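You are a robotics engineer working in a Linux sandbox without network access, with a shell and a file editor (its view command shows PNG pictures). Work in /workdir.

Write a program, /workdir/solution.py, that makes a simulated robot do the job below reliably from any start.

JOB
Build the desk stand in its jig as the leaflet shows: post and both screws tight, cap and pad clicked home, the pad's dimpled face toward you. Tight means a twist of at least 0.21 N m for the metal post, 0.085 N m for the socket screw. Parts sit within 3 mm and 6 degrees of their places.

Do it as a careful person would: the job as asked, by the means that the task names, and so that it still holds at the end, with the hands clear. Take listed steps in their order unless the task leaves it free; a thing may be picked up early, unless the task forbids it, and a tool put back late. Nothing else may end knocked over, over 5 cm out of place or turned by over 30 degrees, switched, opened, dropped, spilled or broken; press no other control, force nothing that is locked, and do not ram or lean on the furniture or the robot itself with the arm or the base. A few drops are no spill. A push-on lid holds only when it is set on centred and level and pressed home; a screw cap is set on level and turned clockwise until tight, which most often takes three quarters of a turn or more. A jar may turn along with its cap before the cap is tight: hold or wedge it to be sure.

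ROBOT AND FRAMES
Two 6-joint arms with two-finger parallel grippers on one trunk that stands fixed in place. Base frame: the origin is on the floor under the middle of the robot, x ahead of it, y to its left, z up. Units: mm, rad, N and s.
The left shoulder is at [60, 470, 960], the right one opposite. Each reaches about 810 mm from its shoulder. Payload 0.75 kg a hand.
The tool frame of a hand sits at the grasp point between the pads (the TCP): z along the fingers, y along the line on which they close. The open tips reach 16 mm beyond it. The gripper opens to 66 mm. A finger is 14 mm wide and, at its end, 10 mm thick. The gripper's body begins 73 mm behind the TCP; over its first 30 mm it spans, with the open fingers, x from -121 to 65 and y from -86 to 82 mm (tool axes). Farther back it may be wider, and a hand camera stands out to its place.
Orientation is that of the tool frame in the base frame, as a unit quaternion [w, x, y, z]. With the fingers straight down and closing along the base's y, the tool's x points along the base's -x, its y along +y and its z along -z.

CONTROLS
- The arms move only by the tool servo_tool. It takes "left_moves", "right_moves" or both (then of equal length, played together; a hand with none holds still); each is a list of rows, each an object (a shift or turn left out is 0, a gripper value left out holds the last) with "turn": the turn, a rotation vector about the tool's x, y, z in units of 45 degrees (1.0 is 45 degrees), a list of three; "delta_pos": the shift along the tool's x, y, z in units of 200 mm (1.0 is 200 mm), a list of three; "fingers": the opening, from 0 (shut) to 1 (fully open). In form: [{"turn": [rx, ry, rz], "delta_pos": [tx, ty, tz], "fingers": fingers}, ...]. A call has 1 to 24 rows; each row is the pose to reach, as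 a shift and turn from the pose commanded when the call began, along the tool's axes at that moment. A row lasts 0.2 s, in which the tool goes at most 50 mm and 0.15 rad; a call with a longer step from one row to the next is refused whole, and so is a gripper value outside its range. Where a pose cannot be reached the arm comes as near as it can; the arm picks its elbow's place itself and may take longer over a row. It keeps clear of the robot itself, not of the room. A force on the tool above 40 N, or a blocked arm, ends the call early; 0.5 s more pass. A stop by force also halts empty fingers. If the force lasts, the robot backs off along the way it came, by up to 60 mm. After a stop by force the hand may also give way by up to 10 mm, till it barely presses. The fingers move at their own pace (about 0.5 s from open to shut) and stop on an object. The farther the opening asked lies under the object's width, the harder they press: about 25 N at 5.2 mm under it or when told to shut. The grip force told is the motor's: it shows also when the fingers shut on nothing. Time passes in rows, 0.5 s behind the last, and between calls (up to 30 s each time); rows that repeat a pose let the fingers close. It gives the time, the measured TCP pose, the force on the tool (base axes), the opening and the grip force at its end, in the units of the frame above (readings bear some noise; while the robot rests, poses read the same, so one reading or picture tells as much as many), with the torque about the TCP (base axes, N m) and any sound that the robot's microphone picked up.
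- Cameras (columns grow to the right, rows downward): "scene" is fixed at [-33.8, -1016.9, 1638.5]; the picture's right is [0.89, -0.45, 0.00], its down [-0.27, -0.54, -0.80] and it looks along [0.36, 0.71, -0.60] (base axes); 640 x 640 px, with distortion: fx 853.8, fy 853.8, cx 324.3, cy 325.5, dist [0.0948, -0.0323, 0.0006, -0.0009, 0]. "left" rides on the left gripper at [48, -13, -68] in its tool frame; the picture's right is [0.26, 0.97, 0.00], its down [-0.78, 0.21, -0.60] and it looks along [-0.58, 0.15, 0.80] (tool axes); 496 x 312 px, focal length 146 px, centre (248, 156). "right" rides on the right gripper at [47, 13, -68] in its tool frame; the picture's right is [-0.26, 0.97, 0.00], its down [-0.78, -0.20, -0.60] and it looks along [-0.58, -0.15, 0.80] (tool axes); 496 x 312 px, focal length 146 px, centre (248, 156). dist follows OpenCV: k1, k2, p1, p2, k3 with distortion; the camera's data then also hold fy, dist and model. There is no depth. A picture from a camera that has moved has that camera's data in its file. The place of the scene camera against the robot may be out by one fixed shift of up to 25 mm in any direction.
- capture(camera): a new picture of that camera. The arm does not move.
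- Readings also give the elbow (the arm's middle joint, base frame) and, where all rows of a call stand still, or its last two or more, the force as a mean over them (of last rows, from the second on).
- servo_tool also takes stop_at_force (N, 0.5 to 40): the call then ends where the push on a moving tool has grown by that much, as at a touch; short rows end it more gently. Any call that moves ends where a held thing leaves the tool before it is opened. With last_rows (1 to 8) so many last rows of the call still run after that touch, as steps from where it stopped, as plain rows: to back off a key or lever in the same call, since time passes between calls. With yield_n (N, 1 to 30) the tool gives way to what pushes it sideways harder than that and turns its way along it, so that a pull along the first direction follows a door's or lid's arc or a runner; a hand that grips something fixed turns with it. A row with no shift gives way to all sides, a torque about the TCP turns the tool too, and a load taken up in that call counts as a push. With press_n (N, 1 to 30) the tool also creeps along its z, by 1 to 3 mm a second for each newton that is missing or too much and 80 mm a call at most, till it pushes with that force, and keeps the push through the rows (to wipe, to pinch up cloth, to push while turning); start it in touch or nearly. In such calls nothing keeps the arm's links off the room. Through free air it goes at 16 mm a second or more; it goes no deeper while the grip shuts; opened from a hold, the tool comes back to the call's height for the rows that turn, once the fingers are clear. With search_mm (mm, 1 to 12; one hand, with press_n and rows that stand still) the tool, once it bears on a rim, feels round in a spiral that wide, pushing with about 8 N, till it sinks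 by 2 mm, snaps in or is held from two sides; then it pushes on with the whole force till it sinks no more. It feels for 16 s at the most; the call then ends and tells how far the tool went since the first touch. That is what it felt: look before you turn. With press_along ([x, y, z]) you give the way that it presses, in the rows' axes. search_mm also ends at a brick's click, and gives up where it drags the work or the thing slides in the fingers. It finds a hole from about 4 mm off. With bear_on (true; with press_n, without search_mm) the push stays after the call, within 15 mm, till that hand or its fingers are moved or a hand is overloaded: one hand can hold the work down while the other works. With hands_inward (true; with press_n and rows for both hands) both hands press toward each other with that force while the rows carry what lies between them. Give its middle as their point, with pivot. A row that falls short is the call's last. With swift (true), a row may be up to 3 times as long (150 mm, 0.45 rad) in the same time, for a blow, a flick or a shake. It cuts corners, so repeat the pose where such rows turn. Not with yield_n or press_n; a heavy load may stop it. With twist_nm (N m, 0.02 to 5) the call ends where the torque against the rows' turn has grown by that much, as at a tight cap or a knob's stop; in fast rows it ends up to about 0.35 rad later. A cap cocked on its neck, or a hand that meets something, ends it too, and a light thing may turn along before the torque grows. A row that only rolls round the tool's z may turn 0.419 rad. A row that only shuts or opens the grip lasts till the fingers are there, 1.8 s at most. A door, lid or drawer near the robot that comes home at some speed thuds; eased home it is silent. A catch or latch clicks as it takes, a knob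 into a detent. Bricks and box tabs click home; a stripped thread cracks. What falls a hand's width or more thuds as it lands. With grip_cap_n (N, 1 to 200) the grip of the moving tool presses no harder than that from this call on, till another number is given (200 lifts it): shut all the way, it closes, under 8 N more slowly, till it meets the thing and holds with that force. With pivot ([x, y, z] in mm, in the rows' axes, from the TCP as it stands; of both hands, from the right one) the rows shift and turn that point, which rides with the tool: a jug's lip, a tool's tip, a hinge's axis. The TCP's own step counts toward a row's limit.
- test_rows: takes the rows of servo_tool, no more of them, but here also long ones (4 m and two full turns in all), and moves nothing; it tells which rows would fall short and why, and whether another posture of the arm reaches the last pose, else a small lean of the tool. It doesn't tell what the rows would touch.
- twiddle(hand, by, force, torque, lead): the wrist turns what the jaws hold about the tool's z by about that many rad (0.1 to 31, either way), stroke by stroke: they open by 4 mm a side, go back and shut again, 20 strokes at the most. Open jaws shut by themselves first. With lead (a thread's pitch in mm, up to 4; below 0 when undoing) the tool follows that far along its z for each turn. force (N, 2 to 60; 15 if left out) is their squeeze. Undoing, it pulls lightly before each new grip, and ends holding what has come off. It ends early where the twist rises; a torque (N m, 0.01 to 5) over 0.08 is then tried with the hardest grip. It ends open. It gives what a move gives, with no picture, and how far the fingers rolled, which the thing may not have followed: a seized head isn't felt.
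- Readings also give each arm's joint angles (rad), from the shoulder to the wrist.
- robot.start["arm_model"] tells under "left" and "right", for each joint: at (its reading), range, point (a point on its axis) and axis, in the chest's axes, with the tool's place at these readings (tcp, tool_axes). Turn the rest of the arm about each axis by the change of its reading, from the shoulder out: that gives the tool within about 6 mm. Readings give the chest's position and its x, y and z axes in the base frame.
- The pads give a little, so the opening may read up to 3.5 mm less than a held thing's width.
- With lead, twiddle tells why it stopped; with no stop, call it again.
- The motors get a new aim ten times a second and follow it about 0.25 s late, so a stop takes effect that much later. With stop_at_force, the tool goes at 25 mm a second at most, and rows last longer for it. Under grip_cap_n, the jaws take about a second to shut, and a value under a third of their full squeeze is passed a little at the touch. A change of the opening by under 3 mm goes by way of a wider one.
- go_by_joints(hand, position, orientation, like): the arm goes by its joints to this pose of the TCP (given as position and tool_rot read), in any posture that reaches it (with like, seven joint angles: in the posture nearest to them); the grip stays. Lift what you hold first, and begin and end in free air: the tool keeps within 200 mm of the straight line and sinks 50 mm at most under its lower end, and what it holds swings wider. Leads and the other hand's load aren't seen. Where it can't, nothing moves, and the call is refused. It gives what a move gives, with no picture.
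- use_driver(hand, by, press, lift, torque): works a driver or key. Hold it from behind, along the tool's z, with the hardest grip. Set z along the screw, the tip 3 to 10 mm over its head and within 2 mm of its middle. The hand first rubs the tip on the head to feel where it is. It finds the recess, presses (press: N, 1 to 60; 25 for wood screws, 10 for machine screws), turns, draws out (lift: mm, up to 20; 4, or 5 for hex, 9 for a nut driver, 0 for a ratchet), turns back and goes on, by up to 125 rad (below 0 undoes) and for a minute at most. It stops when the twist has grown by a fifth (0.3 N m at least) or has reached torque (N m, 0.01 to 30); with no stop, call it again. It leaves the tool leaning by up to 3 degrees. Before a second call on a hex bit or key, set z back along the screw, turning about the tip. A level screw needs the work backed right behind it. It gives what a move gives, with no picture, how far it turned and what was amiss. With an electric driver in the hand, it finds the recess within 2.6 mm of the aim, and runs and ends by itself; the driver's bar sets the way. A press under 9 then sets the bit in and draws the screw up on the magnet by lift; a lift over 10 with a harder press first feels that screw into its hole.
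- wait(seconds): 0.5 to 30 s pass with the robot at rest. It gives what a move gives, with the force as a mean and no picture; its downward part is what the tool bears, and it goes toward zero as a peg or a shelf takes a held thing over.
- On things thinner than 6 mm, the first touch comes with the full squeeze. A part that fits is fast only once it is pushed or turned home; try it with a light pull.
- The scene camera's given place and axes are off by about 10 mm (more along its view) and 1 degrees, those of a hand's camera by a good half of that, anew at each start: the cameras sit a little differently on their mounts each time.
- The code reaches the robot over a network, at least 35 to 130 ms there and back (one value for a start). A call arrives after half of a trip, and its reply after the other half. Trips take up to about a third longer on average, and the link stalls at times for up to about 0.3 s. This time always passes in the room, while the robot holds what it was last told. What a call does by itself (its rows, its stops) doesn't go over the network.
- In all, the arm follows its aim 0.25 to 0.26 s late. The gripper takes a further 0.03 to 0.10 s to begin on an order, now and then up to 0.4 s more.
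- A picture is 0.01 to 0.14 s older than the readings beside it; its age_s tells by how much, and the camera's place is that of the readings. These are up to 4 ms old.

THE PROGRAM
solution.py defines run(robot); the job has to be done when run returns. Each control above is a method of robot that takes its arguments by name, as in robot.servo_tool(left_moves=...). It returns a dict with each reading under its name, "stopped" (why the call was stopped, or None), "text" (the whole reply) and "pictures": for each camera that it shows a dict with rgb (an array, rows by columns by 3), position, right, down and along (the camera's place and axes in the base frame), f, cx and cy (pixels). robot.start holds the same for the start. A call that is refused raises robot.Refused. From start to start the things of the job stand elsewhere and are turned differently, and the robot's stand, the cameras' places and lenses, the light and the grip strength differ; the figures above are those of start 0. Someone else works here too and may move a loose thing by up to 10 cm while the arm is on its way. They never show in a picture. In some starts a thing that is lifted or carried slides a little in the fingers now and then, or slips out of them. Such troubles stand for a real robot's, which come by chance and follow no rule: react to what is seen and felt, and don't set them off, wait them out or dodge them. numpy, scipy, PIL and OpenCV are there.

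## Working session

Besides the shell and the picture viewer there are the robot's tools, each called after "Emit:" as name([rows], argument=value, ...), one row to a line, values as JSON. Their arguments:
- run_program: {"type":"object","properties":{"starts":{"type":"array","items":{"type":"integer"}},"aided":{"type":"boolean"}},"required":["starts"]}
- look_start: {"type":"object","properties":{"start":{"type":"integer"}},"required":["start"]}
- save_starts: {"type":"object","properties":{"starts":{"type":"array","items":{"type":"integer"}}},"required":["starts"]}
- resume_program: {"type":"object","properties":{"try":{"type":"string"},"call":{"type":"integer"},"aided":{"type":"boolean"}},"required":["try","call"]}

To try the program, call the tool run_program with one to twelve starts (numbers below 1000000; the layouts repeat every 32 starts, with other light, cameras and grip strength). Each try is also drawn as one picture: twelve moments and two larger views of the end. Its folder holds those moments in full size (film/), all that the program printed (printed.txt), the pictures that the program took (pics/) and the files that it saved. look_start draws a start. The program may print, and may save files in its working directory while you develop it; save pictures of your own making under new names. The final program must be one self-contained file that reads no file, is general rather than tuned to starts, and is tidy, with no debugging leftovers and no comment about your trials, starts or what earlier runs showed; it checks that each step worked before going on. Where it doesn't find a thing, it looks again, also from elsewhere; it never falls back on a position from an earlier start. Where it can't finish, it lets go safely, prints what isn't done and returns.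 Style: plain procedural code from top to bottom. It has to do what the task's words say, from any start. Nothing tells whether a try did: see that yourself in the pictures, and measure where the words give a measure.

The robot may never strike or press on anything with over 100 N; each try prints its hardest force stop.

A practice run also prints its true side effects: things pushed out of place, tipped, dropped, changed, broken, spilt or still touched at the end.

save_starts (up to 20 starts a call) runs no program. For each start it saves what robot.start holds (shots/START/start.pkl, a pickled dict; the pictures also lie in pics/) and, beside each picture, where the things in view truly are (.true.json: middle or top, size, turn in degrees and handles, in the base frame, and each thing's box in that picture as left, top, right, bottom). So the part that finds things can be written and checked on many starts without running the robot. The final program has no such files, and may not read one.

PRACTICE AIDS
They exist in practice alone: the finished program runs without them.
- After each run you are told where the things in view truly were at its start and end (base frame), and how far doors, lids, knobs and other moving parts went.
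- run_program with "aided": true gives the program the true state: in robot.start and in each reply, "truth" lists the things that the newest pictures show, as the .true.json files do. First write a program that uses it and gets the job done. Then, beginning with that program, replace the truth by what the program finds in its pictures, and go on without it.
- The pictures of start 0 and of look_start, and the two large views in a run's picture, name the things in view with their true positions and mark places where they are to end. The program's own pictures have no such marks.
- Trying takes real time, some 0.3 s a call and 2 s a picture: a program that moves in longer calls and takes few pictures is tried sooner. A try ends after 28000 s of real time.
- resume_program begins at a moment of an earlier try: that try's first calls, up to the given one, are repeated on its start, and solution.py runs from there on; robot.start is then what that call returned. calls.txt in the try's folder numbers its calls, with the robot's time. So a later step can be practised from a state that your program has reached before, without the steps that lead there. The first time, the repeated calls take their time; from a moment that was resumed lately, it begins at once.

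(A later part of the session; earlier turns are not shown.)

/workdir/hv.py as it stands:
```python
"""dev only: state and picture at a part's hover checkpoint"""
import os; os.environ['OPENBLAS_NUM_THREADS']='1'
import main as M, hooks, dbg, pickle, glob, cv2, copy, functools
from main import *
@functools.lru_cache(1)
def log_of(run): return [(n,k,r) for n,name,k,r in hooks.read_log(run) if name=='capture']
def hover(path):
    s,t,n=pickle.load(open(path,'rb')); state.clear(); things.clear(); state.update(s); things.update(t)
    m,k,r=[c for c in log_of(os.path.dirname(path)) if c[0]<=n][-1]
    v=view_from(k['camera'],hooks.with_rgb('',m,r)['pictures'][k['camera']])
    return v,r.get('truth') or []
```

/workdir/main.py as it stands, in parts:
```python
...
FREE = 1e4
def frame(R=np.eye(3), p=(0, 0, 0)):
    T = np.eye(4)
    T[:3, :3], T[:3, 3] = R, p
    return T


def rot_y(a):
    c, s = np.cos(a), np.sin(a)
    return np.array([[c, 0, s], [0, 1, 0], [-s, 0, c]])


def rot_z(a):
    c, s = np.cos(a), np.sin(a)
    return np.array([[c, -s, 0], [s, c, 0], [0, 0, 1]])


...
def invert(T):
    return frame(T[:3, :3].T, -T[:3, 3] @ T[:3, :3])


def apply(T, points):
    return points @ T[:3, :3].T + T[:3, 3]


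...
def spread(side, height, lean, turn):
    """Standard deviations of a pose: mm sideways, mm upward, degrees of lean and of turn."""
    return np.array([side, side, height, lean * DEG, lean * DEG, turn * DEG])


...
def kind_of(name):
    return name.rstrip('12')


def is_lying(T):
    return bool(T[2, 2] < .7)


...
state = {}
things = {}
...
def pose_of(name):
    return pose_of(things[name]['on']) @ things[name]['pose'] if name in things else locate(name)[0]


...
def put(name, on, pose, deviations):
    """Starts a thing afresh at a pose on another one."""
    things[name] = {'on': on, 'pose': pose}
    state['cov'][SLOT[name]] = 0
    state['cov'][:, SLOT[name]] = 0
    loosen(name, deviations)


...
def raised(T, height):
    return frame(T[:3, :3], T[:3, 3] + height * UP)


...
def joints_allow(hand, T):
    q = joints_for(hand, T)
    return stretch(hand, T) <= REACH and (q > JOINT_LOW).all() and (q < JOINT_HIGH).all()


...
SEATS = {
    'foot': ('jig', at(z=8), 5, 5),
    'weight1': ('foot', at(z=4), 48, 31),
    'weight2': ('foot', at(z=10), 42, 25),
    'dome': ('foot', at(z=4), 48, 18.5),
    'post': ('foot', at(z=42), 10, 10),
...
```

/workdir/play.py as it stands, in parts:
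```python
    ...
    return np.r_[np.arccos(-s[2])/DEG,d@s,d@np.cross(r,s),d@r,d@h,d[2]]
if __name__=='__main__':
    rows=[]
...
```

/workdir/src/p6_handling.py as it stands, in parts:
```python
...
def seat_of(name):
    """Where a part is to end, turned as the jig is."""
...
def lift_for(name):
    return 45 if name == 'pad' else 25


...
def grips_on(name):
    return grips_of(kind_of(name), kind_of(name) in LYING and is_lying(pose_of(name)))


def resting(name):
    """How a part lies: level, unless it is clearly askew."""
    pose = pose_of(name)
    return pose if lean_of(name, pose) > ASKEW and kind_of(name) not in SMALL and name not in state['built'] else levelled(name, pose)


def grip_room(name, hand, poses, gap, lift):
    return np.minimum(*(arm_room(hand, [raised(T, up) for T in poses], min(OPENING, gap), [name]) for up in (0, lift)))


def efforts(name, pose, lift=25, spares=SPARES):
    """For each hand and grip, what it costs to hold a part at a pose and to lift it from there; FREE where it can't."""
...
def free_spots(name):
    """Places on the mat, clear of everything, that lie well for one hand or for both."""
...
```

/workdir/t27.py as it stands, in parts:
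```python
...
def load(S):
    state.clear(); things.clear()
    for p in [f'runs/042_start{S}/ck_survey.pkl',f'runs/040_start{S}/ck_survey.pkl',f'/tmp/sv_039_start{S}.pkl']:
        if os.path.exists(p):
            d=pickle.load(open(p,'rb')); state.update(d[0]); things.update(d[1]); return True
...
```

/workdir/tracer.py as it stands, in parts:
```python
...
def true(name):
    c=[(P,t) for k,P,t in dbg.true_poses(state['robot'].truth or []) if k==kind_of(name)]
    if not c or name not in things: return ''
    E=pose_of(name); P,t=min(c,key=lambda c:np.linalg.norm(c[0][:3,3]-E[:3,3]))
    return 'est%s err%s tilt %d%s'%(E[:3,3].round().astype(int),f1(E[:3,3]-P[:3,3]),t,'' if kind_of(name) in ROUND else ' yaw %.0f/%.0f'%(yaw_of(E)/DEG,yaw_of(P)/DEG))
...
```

```bash
cd /workdir && cat > t28.py <<'EOF'
from hv import *
import time,sys
def load(S):
    state.clear(); things.clear()
    for p in [f'runs/042_start{S}/ck_survey.pkl',f'runs/040_start{S}/ck_survey.pkl',f'/tmp/sv_039_start{S}.pkl']:
        if os.path.exists(p):
            d=pickle.load(open(p,'rb')); state.update(d[0]); things.update(d[1]); return True
def upto(S,part):
    load(S)
    for name in SEATS:
        if name==part: return
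        put(name,SEATS[name][0],invert(pose_of(SEATS[name][0]))@seat_of(name),spread(.1,.1,.1,.1)); state['built'].append(name)
if __name__=='__main__':
  for a in sys.argv[1:]:
    S,name=a.split(':'); upto(int(S),name); kind=kind_of(name)
    lowest=SEATS[name][3] - 8 if kind == 'nylon' else 2
    tk=efforts(name,resting(name),lift_for(name)); gv=efforts(name, raised(seat_of(name), lowest), SEATS[name][2] + 10 - lowest, [7])
    print(a,pose_of(name)[:3,3].round(),'jigframe',apply(invert(pose_of('jig')),pose_of(name)[:3,3]).round(),'jig',pose_of('jig')[:2,3].round(),'lying'*is_lying(pose_of(name)),'take',(tk<FREE).sum((1,2)),tk.min((1,2)).round(),'give',(gv<FREE).sum((1,2)),gv.min((1,2)).round(),'spots',len(free_spots(name)))
EOF
python t28.py 2:screw2 6:screw1 8:screw2 12:holder 13:screw1 13:holder 14:screw1 15:holder 18:holder 19:screw1 21:screw2 30:holder 31:screw1 31:screw2 21:collar 1:collar 0:nylon2 22:nylon2 10:screw2 25:screw2
```

```text
2:screw2 [344.  26. 758.] jigframe [ 33. -17.   8.] jig [360.  59.]  take [0 0] [10000. 10000.] give [ 60 250] [1. 1.] spots 5
6:screw1 [424. -66. 758.] jigframe [29.  6.  8.] jig [418. -37.]  take [0 0] [10000. 10000.] give [ 39 215] [1. 1.] spots 5
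8:screw2 [322.  -2. 758.] jigframe [ 10. -36.   8.] jig [358.   8.]  take [0 0] [10000. 10000.] give [ 28 273] [1. 1.] spots 5
12:holder [ 665. -396.  750.] jigframe [353. 299.  -1.] jig [363. -44.]  take [0 0] [10000. 10000.] give [  0 128] [10000.     1.] spots 5
13:screw1 [ 446. -114.  758.] jigframe [15. 30.  8.] jig [416. -98.]  take [0 0] [10000. 10000.] give [ 13 261] [1. 1.] spots 5
13:holder [ 652. -458.  750.] jigframe [357. 240.  -1.] jig [416. -98.]  take [0 0] [10000. 10000.] give [  0 128] [10000.     1.] spots 5
14:screw1 [424. -94. 758.] jigframe [56.  9.  8.] jig [415. -39.]  take [0 0] [10000. 10000.] give [ 40 221] [1. 1.] spots 5
15:holder [ 729. -394.  750.] jigframe [397. 318.  -2.] jig [413.   5.]  take [0 0] [10000. 10000.] give [  1 116] [4. 1.] spots 5
18:holder [ 655. -389.  750.] jigframe [355. 247.  -1.] jig [403. -38.]  take [0 0] [10000. 10000.] give [  0 126] [10000.     1.] spots 5
19:screw1 [334. -82. 758.] jigframe [ -9. -33.   8.] jig [367. -91.]  take [0 0] [10000. 10000.] give [ 29 270] [1. 1.] spots 5
21:screw2 [358.  66. 758.] jigframe [-8. -3.  8.] jig [361.  58.]  take [0 0] [10000. 10000.] give [ 60 252] [1. 1.] spots 5
30:holder [ 758. -345.  750.] jigframe [304. 337.  -1.] jig [419. -43.]  take [0 0] [10000. 10000.] give [  0 124] [10000.     1.] spots 5
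31:screw1 [ 617. -321.  750.] jigframe [332. 251.  -1.] jig [364.  10.]  take [0 0] [10000. 10000.] give [104 213] [1. 1.] spots 5
31:screw2 [381. -56. 758.] jigframe [66. 17.  8.] jig [364.  10.]  take [0 0] [10000. 10000.] give [ 28 272] [1. 1.] spots 5
21:collar [ 274. -163.  750.] jigframe [221. -88.   0.] jig [361.  58.]  take [ 2 55] [2. 1.] give [320 189] [0. 0.] spots 0
1:collar [ 614. -369.  750.] jigframe [370. 256.  -1.] jig [362.   5.]  take [ 0 47] [10000.     1.] give [198 313] [0. 0.] spots 2
0:nylon2 [559.  12. 766.] jigframe [-58. 144.  16.] jig [415. -46.]  take [50  4] [1. 3.] give [  8 560] [2. 1.] spots 5
22:nylon2 [583.  10. 766.] jigframe [-47. 163.  16.] jig [420. -39.]  take [36  0] [    1. 10000.] give [  8 550] [1. 1.] spots 5
10:screw2 [ 446. -186.  758.] jigframe [145.  30.   8.] jig [415. -42.]  take [0 2] [10000.     9.] give [  5 270] [1. 1.] spots 5
25:screw2 [ 390. -200.  758.] jigframe [108.  24.   8.] jig [365. -92.]  take [0 1] [10000.     8.] give [  1 290] [4. 1.] spots 5
```

```bash
cd /workdir && cat > t29.py <<'EOF'
from t28 import *
import json
def plan_pic(S,name,size=420):
    img=np.full((600,1040,3),255,np.uint8)
    def px(p): return (int(430-p[1]),int(820-p[0]))
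    for n in things:
        if things[n]['on'] in (None,'rack','tray','board'):
            for p in apply(pose_of(n),OUTLINE[kind_of(n)]): cv2.circle(img,px(p),1,(0,0,255) if n==name else (0,0,0),-1)
    for y in range(-213,214,4): cv2.circle(img,px(apply(state['leaflet'],np.array([y,0,0.]))),1,(255,0,0),-1)
    for s in free_spots(name): cv2.circle(img,px(s[:3,3]),6,(0,160,0),2)
    cv2.putText(img,f'{S} {name}',(10,30),0,1,(0,0,0),2)
    return cv2.resize(img,None,fx=.6,fy=.6,interpolation=cv2.INTER_AREA)
if __name__=='__main__':
    out=[]
    for a in sys.argv[1:]:
        S,name=a.split(':'); upto(int(S),name); out.append(plan_pic(S,name))
        grips,widths,own=grips_on(name); P=resting(name)@grips
        ok=[(h,r,k) for h in HANDS for r in range(len(grips)) for k in range(24) if own[r,k]<FREE and abs(P[r,k][2,1])<.3 and joints_allow(h,P[r,k]) and joints_allow(h,raised(P[r,k],25))]
        rooms=sorted([(round(grip_room(name,h,[P[r,k]],widths[r]+8,25)[0],1),h[0],r,k,round(np.arccos(-P[r,k][2,2])/DEG)) for h,r,k in ok])[::-1]
        print(a,len(ok),rooms[:4])
    out+=[0*out[0]]*(-len(out)%3); cv2.imwrite('v/a.png',np.vstack([np.hstack(out[i:i+3]) for i in range(0,len(out),3)]))
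EOF
python t29.py 12:holder 13:holder 15:holder 18:holder 30:holder 31:screw1 21:collar 1:collar 10:screw2; ls shots | tr '\n' ' '
```

```text
12:holder 59 [(np.float64(-7.0), 'r', 39, 6, 12), (np.float64(-8.1), 'r', 37, 18, 55), (np.float64(-8.3), 'r', 34, 18, 36), (np.float64(-8.7), 'r', 40, 6, 24)]
13:holder 73 [(np.float64(-0.3), 'r', 14, 14, 0), (np.float64(-3.3), 'r', 14, 13, 0), (np.float64(-5.3), 'r', 16, 2, 12), (np.float64(-6.4), 'r', 5, 0, 30)]
15:holder 7 [(np.float64(-12.9), 'r', 33, 18, 30), (np.float64(-13.5), 'r', 36, 18, 48), (np.float64(-13.8), 'r', 34, 18, 36), (np.float64(-15.0), 'r', 41, 6, 36)]
18:holder 63 [(np.float64(-4.5), 'r', 33, 18, 30), (np.float64(-5.2), 'r', 21, 1, 42), (np.float64(-5.5), 'r', 27, 13, 36), (np.float64(-5.5), 'r', 22, 1, 48)]
30:holder 3 [(np.float64(-18.7), 'r', 36, 18, 48), (np.float64(-22.2), 'r', 35, 18, 42), (np.float64(-23.6), 'r', 34, 18, 36)]
31:screw1 182 [(np.float64(-2.1), 'r', 2, 0, 12), (np.float64(-3.3), 'r', 9, 5, 55), (np.float64(-3.7), 'r', 8, 5, 48), (np.float64(-4.8), 'r', 0, 12, 0)]
21:collar 541 [(np.float64(10.1), 'r', 22, 1, 48), (np.float64(9.7), 'r', 21, 1, 42), (np.float64(9.4), 'r', 23, 1, 55), (np.float64(7.6), 'r', 27, 13, 36)]
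1:collar 206 [(np.float64(15.4), 'r', 21, 5, 42), (np.float64(15.2), 'r', 27, 17, 36), (np.float64(15.2), 'r', 25, 15, 12), (np.float64(14.8), 'r', 22, 5, 48)]
10:screw2 271 [(np.float64(2.1), 'r', 9, 10, 55), (np.float64(0.1), 'r', 9, 9, 55), (np.float64(-2.4), 'r', 13, 0, 36), (np.float64(-3.7), 'r', 13, 22, 36)]
0 1 10 11 12 13 14 15 16 17 18 19 2 20 21 22 23 24 25 26 27 28 29 3 30 31 4 5 6 7 8 9 
```

View /workdir/v/a.png

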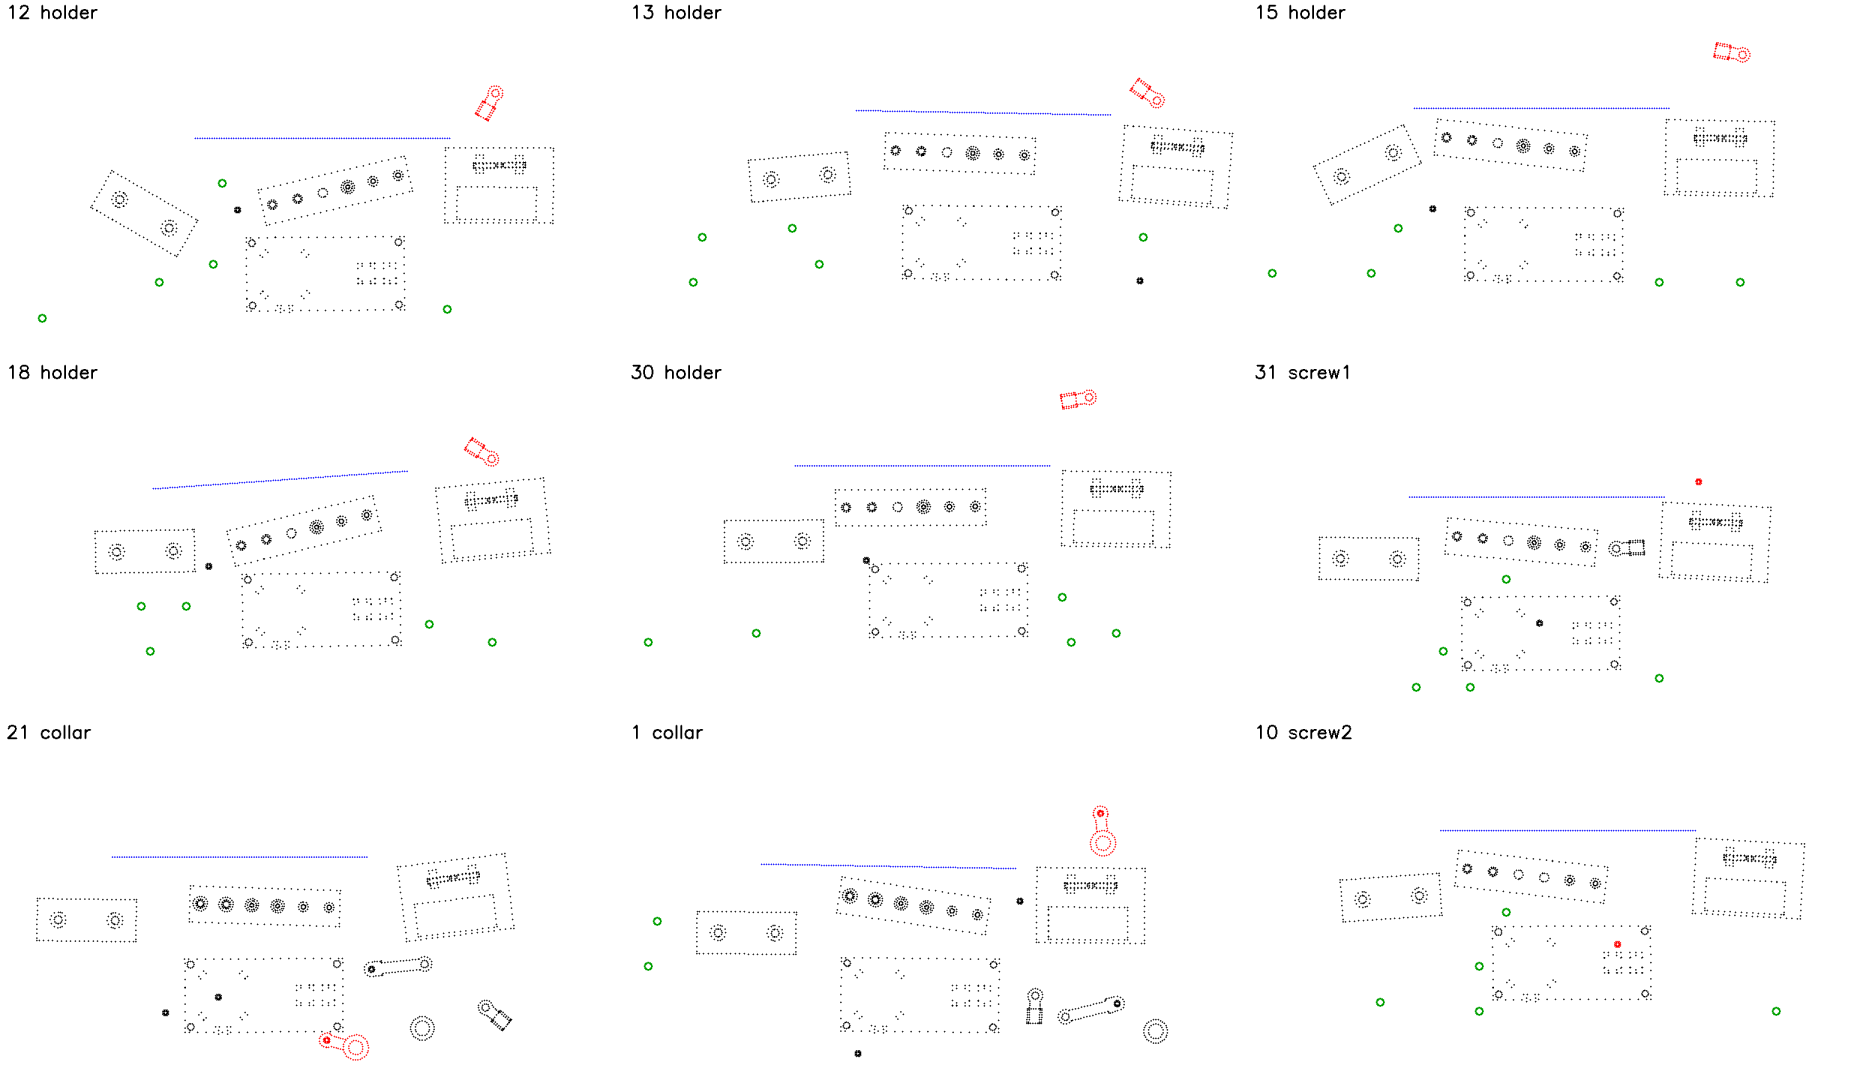

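```bash
cd /workdir && python - <<'EOF'
import json,glob,numpy as np
for S in range(32):
    T={}
    for f in glob.glob(f'shots/{S}/pics/*.true.json'):
        d=json.load(open(f)); d=d if isinstance(d,list) else d.get('things',d)
        for t in d: T[t['name']]=t
    if S==12: print(list(T)); print(T[list(T)[0]])
    pad=[t for n,t in T.items() if 'pad' in n and 'holder' not in n and 'rack' not in n]
    def c(t): return np.array(t.get('centre') or t.get('middle') or t.get('top'))
    if not pad: print(S,'no pad'); continue
    p=c(pad[0])
    print(S,p.round(),[(n,(c(t)-p)[:2].round().tolist(),round(float(np.hypot(c(t)[0]-60,c(t)[1]+470)))) for n,t in T.items() if c(t)[0]>p[0]+10 and c(t)[1]<-230 and 'leaf' not in n])
EOF
ls shots/30/pics
```

```text
0 [ 585. -443.  820.] []
1 [ 550. -345.  820.] [('arm collar', [91.0, -17.0], 591)]
2 [ 523. -266.  820.] []
3 [ 551. -434.  820.] []
4 [ 542. -437.  820.] []
5 [ 515. -427.  820.] [('pad holder', [96.0, -12.0], 552)]
6 [ 601. -436.  820.] []
7 [ 579. -420.  820.] []
8 [ 538. -367.  820.] [('swivel arm', [127.0, -8.0], 612)]
9 [ 524. -402.  820.] [('swivel arm', [177.0, 9.0], 646), ('post cap', [13.0, 156.0], 527)]
10 [ 587. -409.  820.] []
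11 [ 638. -430.  820.] []
['foot plate', 'steel weight', 'base dome', 'grip sleeve', 'arm collar', 'swivel arm', 'pad holder', 'nylon washer', 'brass cup washer', 'metal post', 'post cap', 'sample charging pad', 'socket screw']
{'name': 'foot plate', 'centre': [309.0, 89.0, 776.0], 'size': [90.0, 102.0, 52.0], 'yaw': -147.0, 'tilt': 0, 'foot_top_z': [750.0, 802.0], 'box': [232, 77, 271, 113]}
12 [ 544. -403.  820.] [('pad holder', [105.0, 15.0], 595)]
13 [ 577. -486.  820.] [('pad holder', [87.0, 49.0], 605)]
14 [ 600. -395.  820.] []
15 [ 593. -354.  820.] [('pad holder', [141.0, -20.0], 681)]
16 [ 550. -345.  820.] []
17 [ 541. -454.  820.] []
18 [ 592. -398.  820.] [('pad holder', [79.0, 13.0], 617)]
19 [ 550. -445.  820.] []
20 [ 532. -419.  820.] []
21 [ 559. -329.  820.] []
22 [ 592. -397.  820.] []
23 [ 550. -295.  820.] []
24 [ 610. -438.  820.] []
25 [ 521. -401.  820.] []
26 [ 587. -392.  820.] [('pad holder', [12.0, 157.0], 588)]
27 [ 528. -464.  820.] []
28 [ 538. -399.  820.] [('post cap', [90.0, -96.0], 569)]
29 [ 495. -353.  820.] [('swivel arm', [151.0, -74.0], 588)]
30 [ 598. -393.  820.] [('pad holder', [150.0, 61.0], 702)]
31 [ 548. -355.  820.] []
000_left.json
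000_left.png
000_left.true.json
000_right.json
000_right.png
000_right.true.json
000_scene.json
000_scene.png
000_scene.true.json
```

View /workdir/shots/30/pics/000_scene.png

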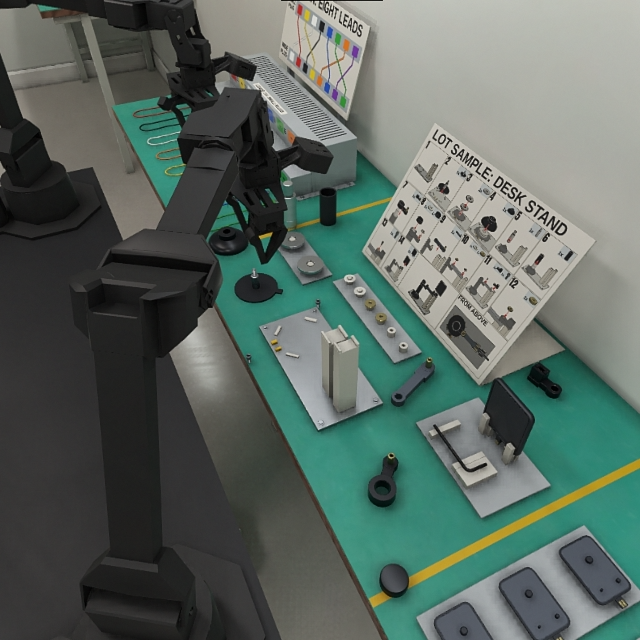

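```bash
cd /workdir && cat > t30.py <<'EOF'
from t28 import *
def rot_x(a): return Rotation.from_rotvec([a,0,0]).as_matrix()
for a in sys.argv[1:]:
    S,name=a.split(':'); upto(int(S),name); P=resting(name)
    along,tips,width=(34,22,29) if name=='holder' else (0,12,9.6)
    for lean in (0,8,-8,16,-16):
        res=[]
        for hd in np.arange(0,360,15)*DEG:
            Ts=[]
            for tilt in np.arange(-12,63,3)*DEG:
                pt=apply(P,np.array([along,0,tips+6.8*np.cos(tilt)+4.3*abs(np.sin(tilt))]))
                T=frame(rot_z(hd)@rot_x(lean*DEG)@rot_y(-tilt)@DOWN,pt)@frame(p=-PINCH)
                if joints_allow('right',T) and joints_allow('right',raised(T,25)): Ts.append((tilt,T))
            if Ts:
                r=grip_room(name,'right',[T for _,T in Ts],width+8,25); i=r.argmax(); res.append((round(float(r[i]),1),round(hd/DEG),round(Ts[i][0]/DEG)))
        print(a,'lean',lean,sorted(res)[::-1][:6])
EOF
python t30.py 12:holder 13:holder 15:holder 18:holder 30:holder 5:holder 31:screw1 10:screw2 25:screw2
```

```text
12:holder lean 0 [(1.4, 300, -6), (-0.9, 15, 9), (-1.2, 105, 18), (-2.0, 285, -12), (-2.0, 225, -12), (-3.1, 120, 6)]
12:holder lean 8 [(0.9, 15, 9), (0.8, 315, -12), (0.1, 0, 9), (-3.4, 240, -3), (-3.5, 30, 15), (-3.6, 300, -12)]
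12:holder lean -8 [(0.3, 120, 21), (-0.7, 240, -9), (-1.3, 255, -12), (-2.0, 225, -3), (-3.3, 135, 12), (-3.8, 105, 39)]
12:holder lean 16 [(8.6, 15, 6), (7.1, 30, 12), (5.3, 315, -12), (3.1, 0, 9), (1.6, 45, 24), (1.1, 330, -12)]
12:holder lean -16 [(4.8, 225, -12), (2.8, 120, 33), (1.1, 135, 21), (-0.0, 210, -12), (-2.1, 90, 60), (-2.9, 195, -6)]
13:holder lean 0 [(-2.4, 240, -12), (-4.6, 45, 30), (-4.7, 345, 30), (-4.7, 0, 18), (-5.5, 60, 30), (-6.5, 15, 30)]
13:holder lean 8 [(2.7, 15, 15), (-2.8, 255, -12), (-2.9, 345, 27), (-3.0, 0, 15), (-3.5, 60, 36), (-3.6, 45, 33)]
13:holder lean -8 [(-3.4, 75, 21), (-4.1, 165, -12), (-4.4, 90, 0), (-5.7, 45, 45), (-6.0, 60, 30), (-6.4, 195, -12)]
13:holder lean 16 [(4.0, 15, 12), (3.9, 0, 12), (3.8, 45, 30), (3.2, 30, 18), (-3.7, 345, 21), (-5.3, 255, -12)]
13:holder lean -16 [(-2.4, 90, -3), (-3.6, 60, 21), (-4.7, 15, 36), (-4.9, 45, 30), (-5.0, 75, 12), (-6.2, 30, 36)]
15:holder lean 0 [(20.3, 30, 33), (18.0, 45, 36), (7.1, 15, 39), (-4.2, 0, 27), (-14.2, 345, 39), (-25.4, 330, 39)]
15:holder lean 8 [(21.6, 30, 33), (17.3, 15, 33), (14.1, 45, 48), (5.9, 0, 27), (-5.2, 345, 27), (-12.4, 330, 30)]
15:holder lean -8 [(11.3, 45, 33), (11.1, 30, 33), (8.9, 60, 42), (1.4, 15, 36), (-9.0, 0, 48), (-21.7, 345, 36)]
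15:holder lean 16 [(18.2, 15, 30), (17.9, 30, 39), (17.4, 0, 27), (7.6, 345, 24), (2.0, 330, 24), (-1.3, 315, 24)]
15:holder lean -16 [(5.5, 60, 33), (1.9, 45, 39), (0.6, 30, 45), (-4.7, 15, 42), (-13.0, 0, 60), (-28.4, 345, 57)]
18:holder lean 0 [(0.6, 45, 12), (-3.1, 150, -12), (-3.6, 0, 12), (-4.0, 330, 15), (-4.8, 15, 12), (-5.0, 30, 12)]
18:holder lean 8 [(1.0, 45, 18), (-0.2, 0, 9), (-1.6, 330, 6), (-2.8, 15, 12), (-3.3, 270, -12), (-4.2, 30, 15)]
18:holder lean -8 [(-0.3, 45, 6), (-0.8, 330, 21), (-2.4, 15, 9), (-2.5, 90, 33), (-2.5, 0, 12), (-3.3, 60, 6)]
18:holder lean 16 [(0.6, 45, 24), (-0.7, 15, 12), (-1.1, 330, 0), (-1.3, 0, 9), (-2.5, 255, 12), (-3.0, 225, -12)]
18:holder lean -16 [(-0.1, 15, 9), (-3.8, 60, 6), (-4.9, 105, 30), (-5.0, 150, -6), (-5.8, 345, 24), (-5.8, 0, 15)]
30:holder lean 0 [(-7.4, 30, 48), (-14.7, 15, 51), (-17.1, 45, 54), (-25.3, 0, 54), (-34.4, 345, 45)]
30:holder lean 8 [(-0.9, 30, 45), (-11.5, 15, 51), (-19.7, 0, 42), (-28.6, 345, 45)]
30:holder lean -8 [(-7.7, 45, 48), (-10.4, 30, 48), (-19.0, 15, 51), (-27.3, 0, 60), (-38.2, 345, 60)]
30:holder lean 16 [(-4.2, 15, 42), (-7.8, 30, 48), (-15.3, 0, 42), (-24.4, 345, 48), (-35.3, 330, 57)]
30:holder lean -16 [(-8.5, 45, 48), (-15.4, 30, 48), (-23.5, 15, 60), (-30.1, 0, 57)]
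5:holder lean 0 [(20.5, 315, -9), (20.5, 240, 9), (19.2, 330, 0), (18.4, 30, 3), (16.6, 15, 9), (16.2, 0, 0)]
5:holder lean 8 [(22.5, 330, -3), (22.4, 315, -12), (22.4, 30, 6), (22.3, 15, 6), (21.0, 0, 3), (20.2, 345, 0)]
5:holder lean -8 [(22.5, 240, 0), (19.8, 285, 6), (18.8, 315, 0), (18.2, 300, 3), (18.1, 120, 27), (18.0, 225, -6)]
5:holder lean 16 [(19.0, 0, 0), (18.9, 330, -6), (18.9, 315, -9), (18.8, 45, 6), (18.8, 15, 6), (18.7, 345, -3)]
5:holder lean -16 [(18.9, 225, -6), (18.8, 240, -12), (18.2, 120, 30), (17.8, 105, 45), (14.1, 135, 24), (6.7, 90, 57)]
31:screw1 lean 0 [(-0.3, 180, -3), (-2.1, 0, 12), (-3.0, 225, -6), (-3.1, 75, 54), (-5.3, 240, -6), (-5.6, 300, -12)]
31:screw1 lean 8 [(-2.3, 270, 0), (-2.5, 0, 12), (-3.4, 15, -3), (-5.3, 180, -6), (-5.6, 330, 54), (-5.7, 255, 0)]
31:screw1 lean -8 [(-0.8, 105, 48), (-1.7, 90, -6), (-2.3, 240, -3), (-2.4, 255, -6), (-3.6, 0, 12), (-3.8, 210, -3)]
31:screw1 lean 16 [(-2.5, 0, 12), (-3.0, 345, -12), (-4.1, 15, 0), (-4.4, 225, -6), (-4.7, 30, 15), (-4.9, 180, -9)]
31:screw1 lean -16 [(3.0, 120, 39), (-2.1, 225, -6), (-2.9, 135, 24), (-3.2, 165, 0), (-3.4, 90, 54), (-5.1, 210, -9)]
10:screw2 lean 0 [(2.1, 150, 54), (0.7, 135, 57), (-5.1, 120, 57), (-6.7, 105, 57), (-6.8, 165, 42), (-7.4, 180, 39)]
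10:screw2 lean 8 [(0.7, 135, 51), (-1.0, 150, 48), (-4.3, 120, 51), (-6.1, 165, 39), (-6.2, 195, 27), (-7.0, 105, 60)]
10:screw2 lean -8 [(2.1, 150, 60), (-4.0, 135, 60), (-4.6, 165, 48), (-6.6, 180, 24), (-7.5, 345, 54), (-7.8, 120, 60)]
10:screw2 lean 16 [(2.2, 150, 39), (1.0, 135, 36), (-3.9, 120, 36), (-5.6, 165, 33), (-6.0, 105, 54), (-7.1, 195, 24)]
10:screw2 lean -16 [(2.2, 150, 57), (-1.6, 165, 51), (-6.3, 180, 42), (-7.2, 120, 39), (-7.5, 135, 57), (-7.7, 225, 27)]
25:screw2 lean 0 [(0.2, 195, 48), (-0.6, 180, 54), (-1.0, 165, 54), (-2.5, 150, 54), (-6.1, 135, 54), (-8.5, 240, 24)]
25:screw2 lean 8 [(-0.5, 180, 45), (-0.7, 165, 60), (-1.4, 150, 54), (-2.6, 195, 48), (-3.2, 135, 57), (-7.7, 255, 24)]
25:screw2 lean -8 [(-0.5, 180, 57), (-1.0, 165, 57), (-3.8, 150, 60), (-6.2, 255, 33), (-7.1, 285, 24), (-7.4, 270, 21)]
25:screw2 lean 16 [(-0.2, 165, 57), (-1.5, 150, 60), (-2.8, 135, 51), (-3.0, 180, 45), (-6.4, 195, 45), (-8.0, 300, 36)]
25:screw2 lean -16 [(-0.7, 165, 60), (-1.1, 225, 45), (-3.3, 180, 60), (-7.0, 285, 24), (-7.4, 0, -12), (-7.7, 270, 30)]
```

```bash
cd /workdir && ls runs/042_start24/ runs/042_start24/film | head -120 | tr '\n' ' '
```

```text
runs/042_start24/: calls.txt ck_arm.pkl ck_arm_hover.pkl ck_cap.pkl ck_cap_hover.pkl ck_clear_jig.pkl ck_collar.pkl ck_collar_hover.pkl ck_cup1.pkl ck_cup1_hover.pkl ck_cup2.pkl ck_cup2_hover.pkl ck_dome.pkl ck_dome_hover.pkl ck_foot.pkl ck_foot_hover.pkl ck_holder.pkl ck_holder_hover.pkl ck_nylon1.pkl ck_nylon1_hover.pkl ck_nylon2.pkl ck_nylon2_hover.pkl ck_pad.pkl ck_pad_hover.pkl ck_post.pkl ck_post_hover.pkl ck_screw1.pkl ck_screw1_hover.pkl ck_screw2.pkl ck_screw2_hover.pkl ck_securearm.pkl ck_securecup1.pkl ck_securescrew1.pkl ck_sleeve.pkl ck_sleeve_hover.pkl ck_survey.pkl ck_weight1.pkl ck_weight1_hover.pkl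 ck_weight2.pkl ck_weight2_hover.pkl ck_withdraw.pkl film film.png log.pkl o_0056_close_screw1.jpg o_0060_close_screw2.jpg o_0076_pick_foot.jpg o_0080_bring_foot.jpg o_0118_seated_foot.jpg o_0133_pick_weight1.jpg o_0139_bring_weight1.jpg o_0187_seated_weight1.jpg o_0205_pick_weight2.jpg o_0211_bring_weight2.jpg o_0252_seated_weight2.jpg o_0267_pick_dome.jpg o_0273_bring_dome.jpg o_0318_seated_dome.jpg o_0330_pick_post.jpg o_0334_bring_post.jpg o_0367_seated_post.jpg o_0494_pick_sleeve.jpg o_0500_bring_sleeve.jpg o_0553_seated_sleeve.jpg o_0569_pick_collar.jpg o_0586_set_down_collar.jpg o_0602_pick_collar.jpg o_0606_bring_collar.jpg o_0639_seated_collar.jpg o_0655_pick_cap.jpg o_0659_bring_cap.jpg o_0681_seated_cap.jpg o_0697_pick_nylon1.jpg o_0701_bring_nylon1.jpg o_0715_seated_nylon1.jpg o_0723_close_arm.jpg o_0739_close_arm.jpg o_0754_pick_arm.jpg o_0758_bring_arm.jpg o_0791_seated_arm.jpg o_0835_pick_cup1.jpg o_0839_bring_cup1.jpg o_0859_seated_cup1.jpg o_0916_pick_nylon2.jpg o_0920_bring_nylon2.jpg o_0950_seated_nylon2.jpg o_0954_close_screw1.jpg o_0969_pick_screw1.jpg o_0973_bring_screw1.jpg o_1023_seated_screw1.jpg o_1271_pick_holder.jpg o_1276_bring_holder.jpg o_1296_seated_holder.jpg o_1320_pick_cup2.jpg o_1325_bring_cup2.jpg o_1353_seated_cup2.jpg o_1355_seated_cup2.jpg o_1356_seated_cup2.jpg o_1358_seated_cup2.jpg o_1371_seated_cup2.jpg o_1384_seated_cup2.jpg o_1391_close_screw2.jpg o_1406_pick_screw2.jpg o_1410_bring_screw2.jpg o_1440_seated_screw2.jpg o_1620_pick_pad.jpg o_1624_bring_pad.jpg o_1663_seated_pad.jpg pics printed.txt solution.py trace.txt  runs/042_start24/film: 00_0s.png 01_50s.png 02_139s.png 03_217s.png 04_335s.png # NOTES (dev)
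```

```bash
cd /workdir && ls runs/042_start24/film; python - <<'EOF'
import cv2,glob,numpy as np
fs=sorted(glob.glob('runs/042_start24/film/*.png'))
ims=[cv2.imread(f) for f in fs]; print(ims[0].shape)
ims=[cv2.resize((255*(i/255.)**.55).astype(np.uint8),(640,int(640*i.shape[0]/i.shape[1]))) for i in ims[4:10]]
cv2.imwrite('v/a.png',np.vstack([np.hstack(ims[:3]),np.hstack(ims[3:6])]))
EOF
```

```text
00_0s.png
01_50s.png
02_139s.png
03_217s.png
04_335s.png
05_512s.png
06_716s.png
07_931s.png
08_1146s.png
09_1417s.png
10_1747s.png
11_2077s.png
(400, 640, 3)
```

View /workdir/v/a.png

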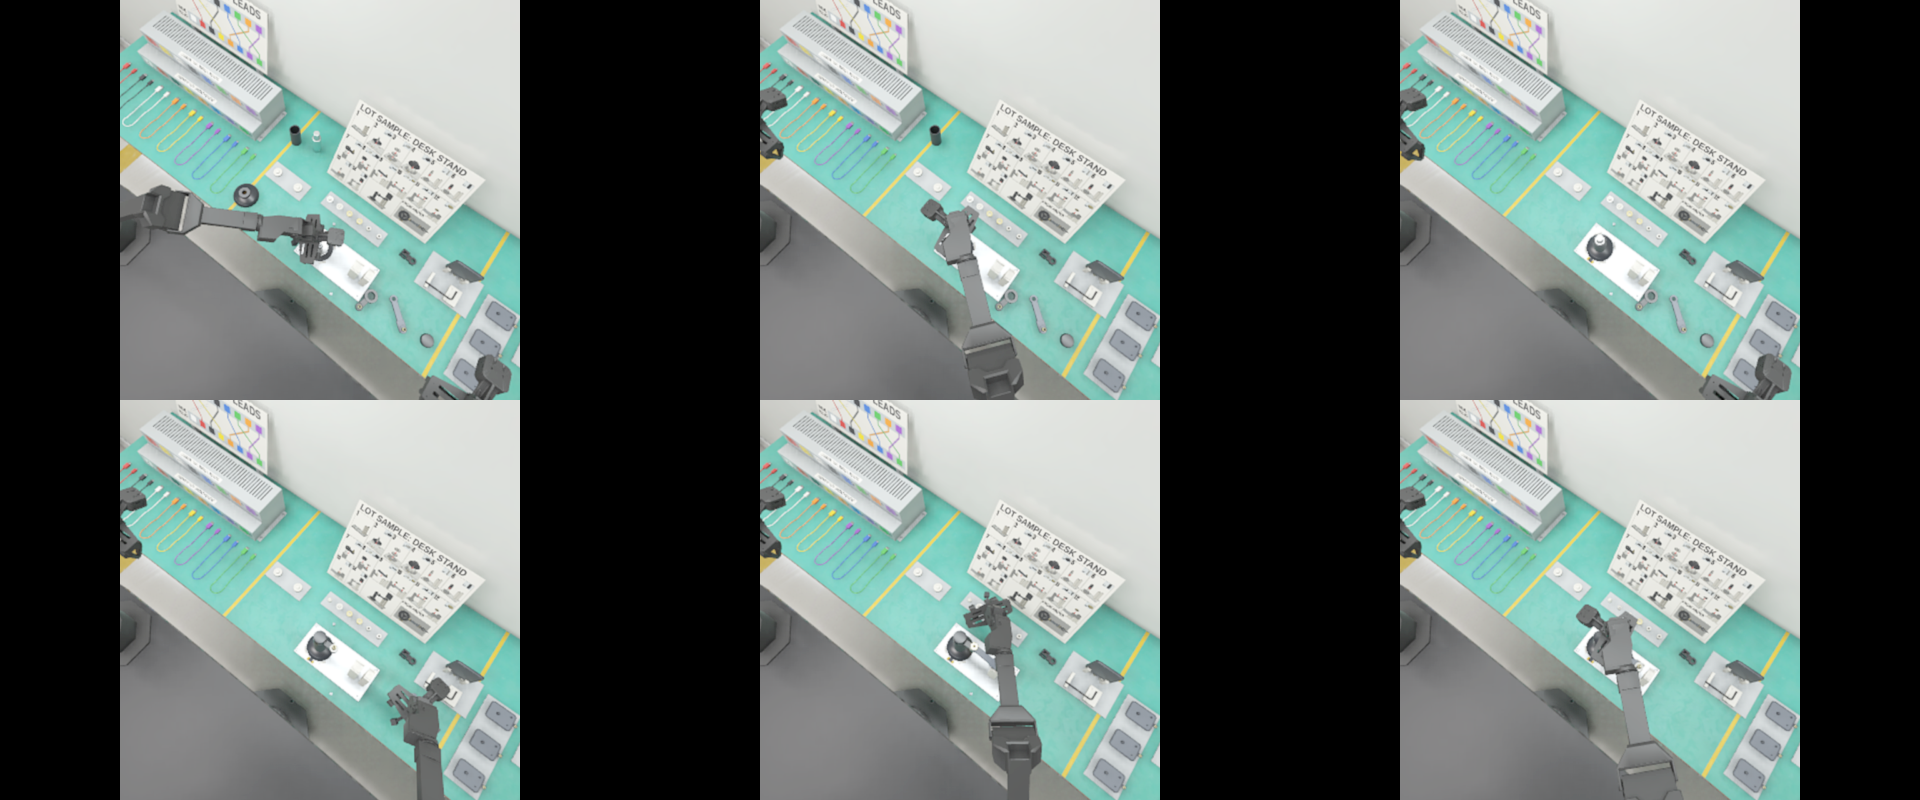

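```bash
cd /workdir && grep -h "FLAT\|NYLON" runs/041_*/trace.txt | cut -c1-190; grep -h "PLAN nylon\|PLAN cup\|PLAN screw" runs/042_*/trace.txt | cut -d' ' -f3- | tr '\n' ';'; grep -n "nylon2" runs/042_start22/trace.txt | grep -v look | head -12 | cut -c1-200
```

```text
nylon1 left cost 8.0 tilt 36 w 24  ;cup1 right cost 7.7 tilt 36 w 22  ;nylon2 right cost 29.6 tilt 36 w 24  ;nylon2 right cost 3.4 tilt 12 w 24  ;nylon1 left cost 4.0 tilt 6 w 24  ;cup1 left cost 3.9 tilt 18 w 22  ;nylon2 left cost 6.3 tilt 24 w 24  ;screw1 right cost 2.8 tilt 12 w 9.6  ;nylon1 left cost 7.9 tilt 36 w 24  ;cup1 right cost 6.0 tilt 30 w 22  ;nylon2 right cost 7.3 tilt 36 w 24  ;screw1 right cost 2.2 tilt 0 w 9.6  ;cup2 right cost 4.8 tilt 24 w 22  ;screw2 right cost 9.2 tilt 36 w 9.6  ;screw2 right cost 8.3 tilt 36 w 9.6  relay [275. 135.];screw1 right cost 6.5 tilt 0 w 9.6  relay [ 335. -450.];nylon1 right cost 6.1 tilt 24 w 24  ;cup1 right cost 3.7 tilt 12 w 22  ;nylon2 right cost 5.0 tilt 24 w 24  ;screw1 right cost 1.6 tilt 12 w 9.6  ;cup2 right cost 3.0 tilt 6 w 22  ;screw2 left cost 7.1 tilt 12 w 9.6  relay [290.   0.];screw2 right cost 1.6 tilt 0 w 9.6  ;screw2 right cost 6.2 tilt 0 w 9.6  relay [ 275. -450.];nylon1 right cost 5.0 tilt 24 w 24  ;cup1 right cost 2.9 tilt 6 w 22  ;nylon2 right cost 4.3 tilt 12 w 24  ;screw1 right cost 2.4 tilt 12 w 9.6  ;cup2 right cost 2.7 tilt 0 w 22  ;screw2 right cost 1.4 tilt 12 w 9.6  ;nylon1 left cost 5.2 tilt 18 w 24  ;screw2 right cost 6.7 tilt 12 w 9.6  relay [ 290. -255.];nylon1 left cost 4.9 tilt 18 w 24  ;cup1 left cost 5.9 tilt 30 w 22  ;nylon2 right cost 7.3 tilt 36 w 24  ;433:[954] PLAN nylon2 right cost 29.6 tilt 36 w 24  
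436:[959] approach nylon2 True 0.68 est[582   9 766] err(6.1 8.4 0.3) tilt 0
439:[974] grasp nylon2 right gap 22.5 F 8.0
441:[976] pick nylon2   gap 22.5 est[580   8 787] err(6.1 7.5 2.1) tilt 10
444:[980] bring nylon2  (1.7 0.4 32.0) gap 22.5 est[ 426 -178  938] err(7.1 4.9 0.7) tilt 12
445:[980] CK nylon2_hover 1175 1422
451:s6:5.7 s6:2.7 [996] order go_by_joints RuntimeError('the nylon2 slipped out') None
452:[996] !! Trouble: the nylon2 slipped out
454:[1001] shows_seated nylon2 False 0.36 lie(0.1 -1.4 1.2 -0.0 0.0 104.6) est[ 421 -179  907] err(2.3 -0.4 5.9) tilt 91
457:[1004] shows_seated nylon2 False 0.35 lie(0.1 0.2 -0.2 -0.3 0.4 105.4) est[ 423 -179  905] err(4.1 -0.4 4.3) tilt 91
460:[1008] seen_close nylon2 True [ 423. -179.  925.] 33 35 37 37 39  est[ 421 -180  907] err(2.5 -1.1 6.1) tilt 91
461:[1008] find_again nylon2   est[ 421 -180  907] err(2.5 -1.1 6.1) tilt 91grep: runs/041_*/trace.txt: No such file or directory
```

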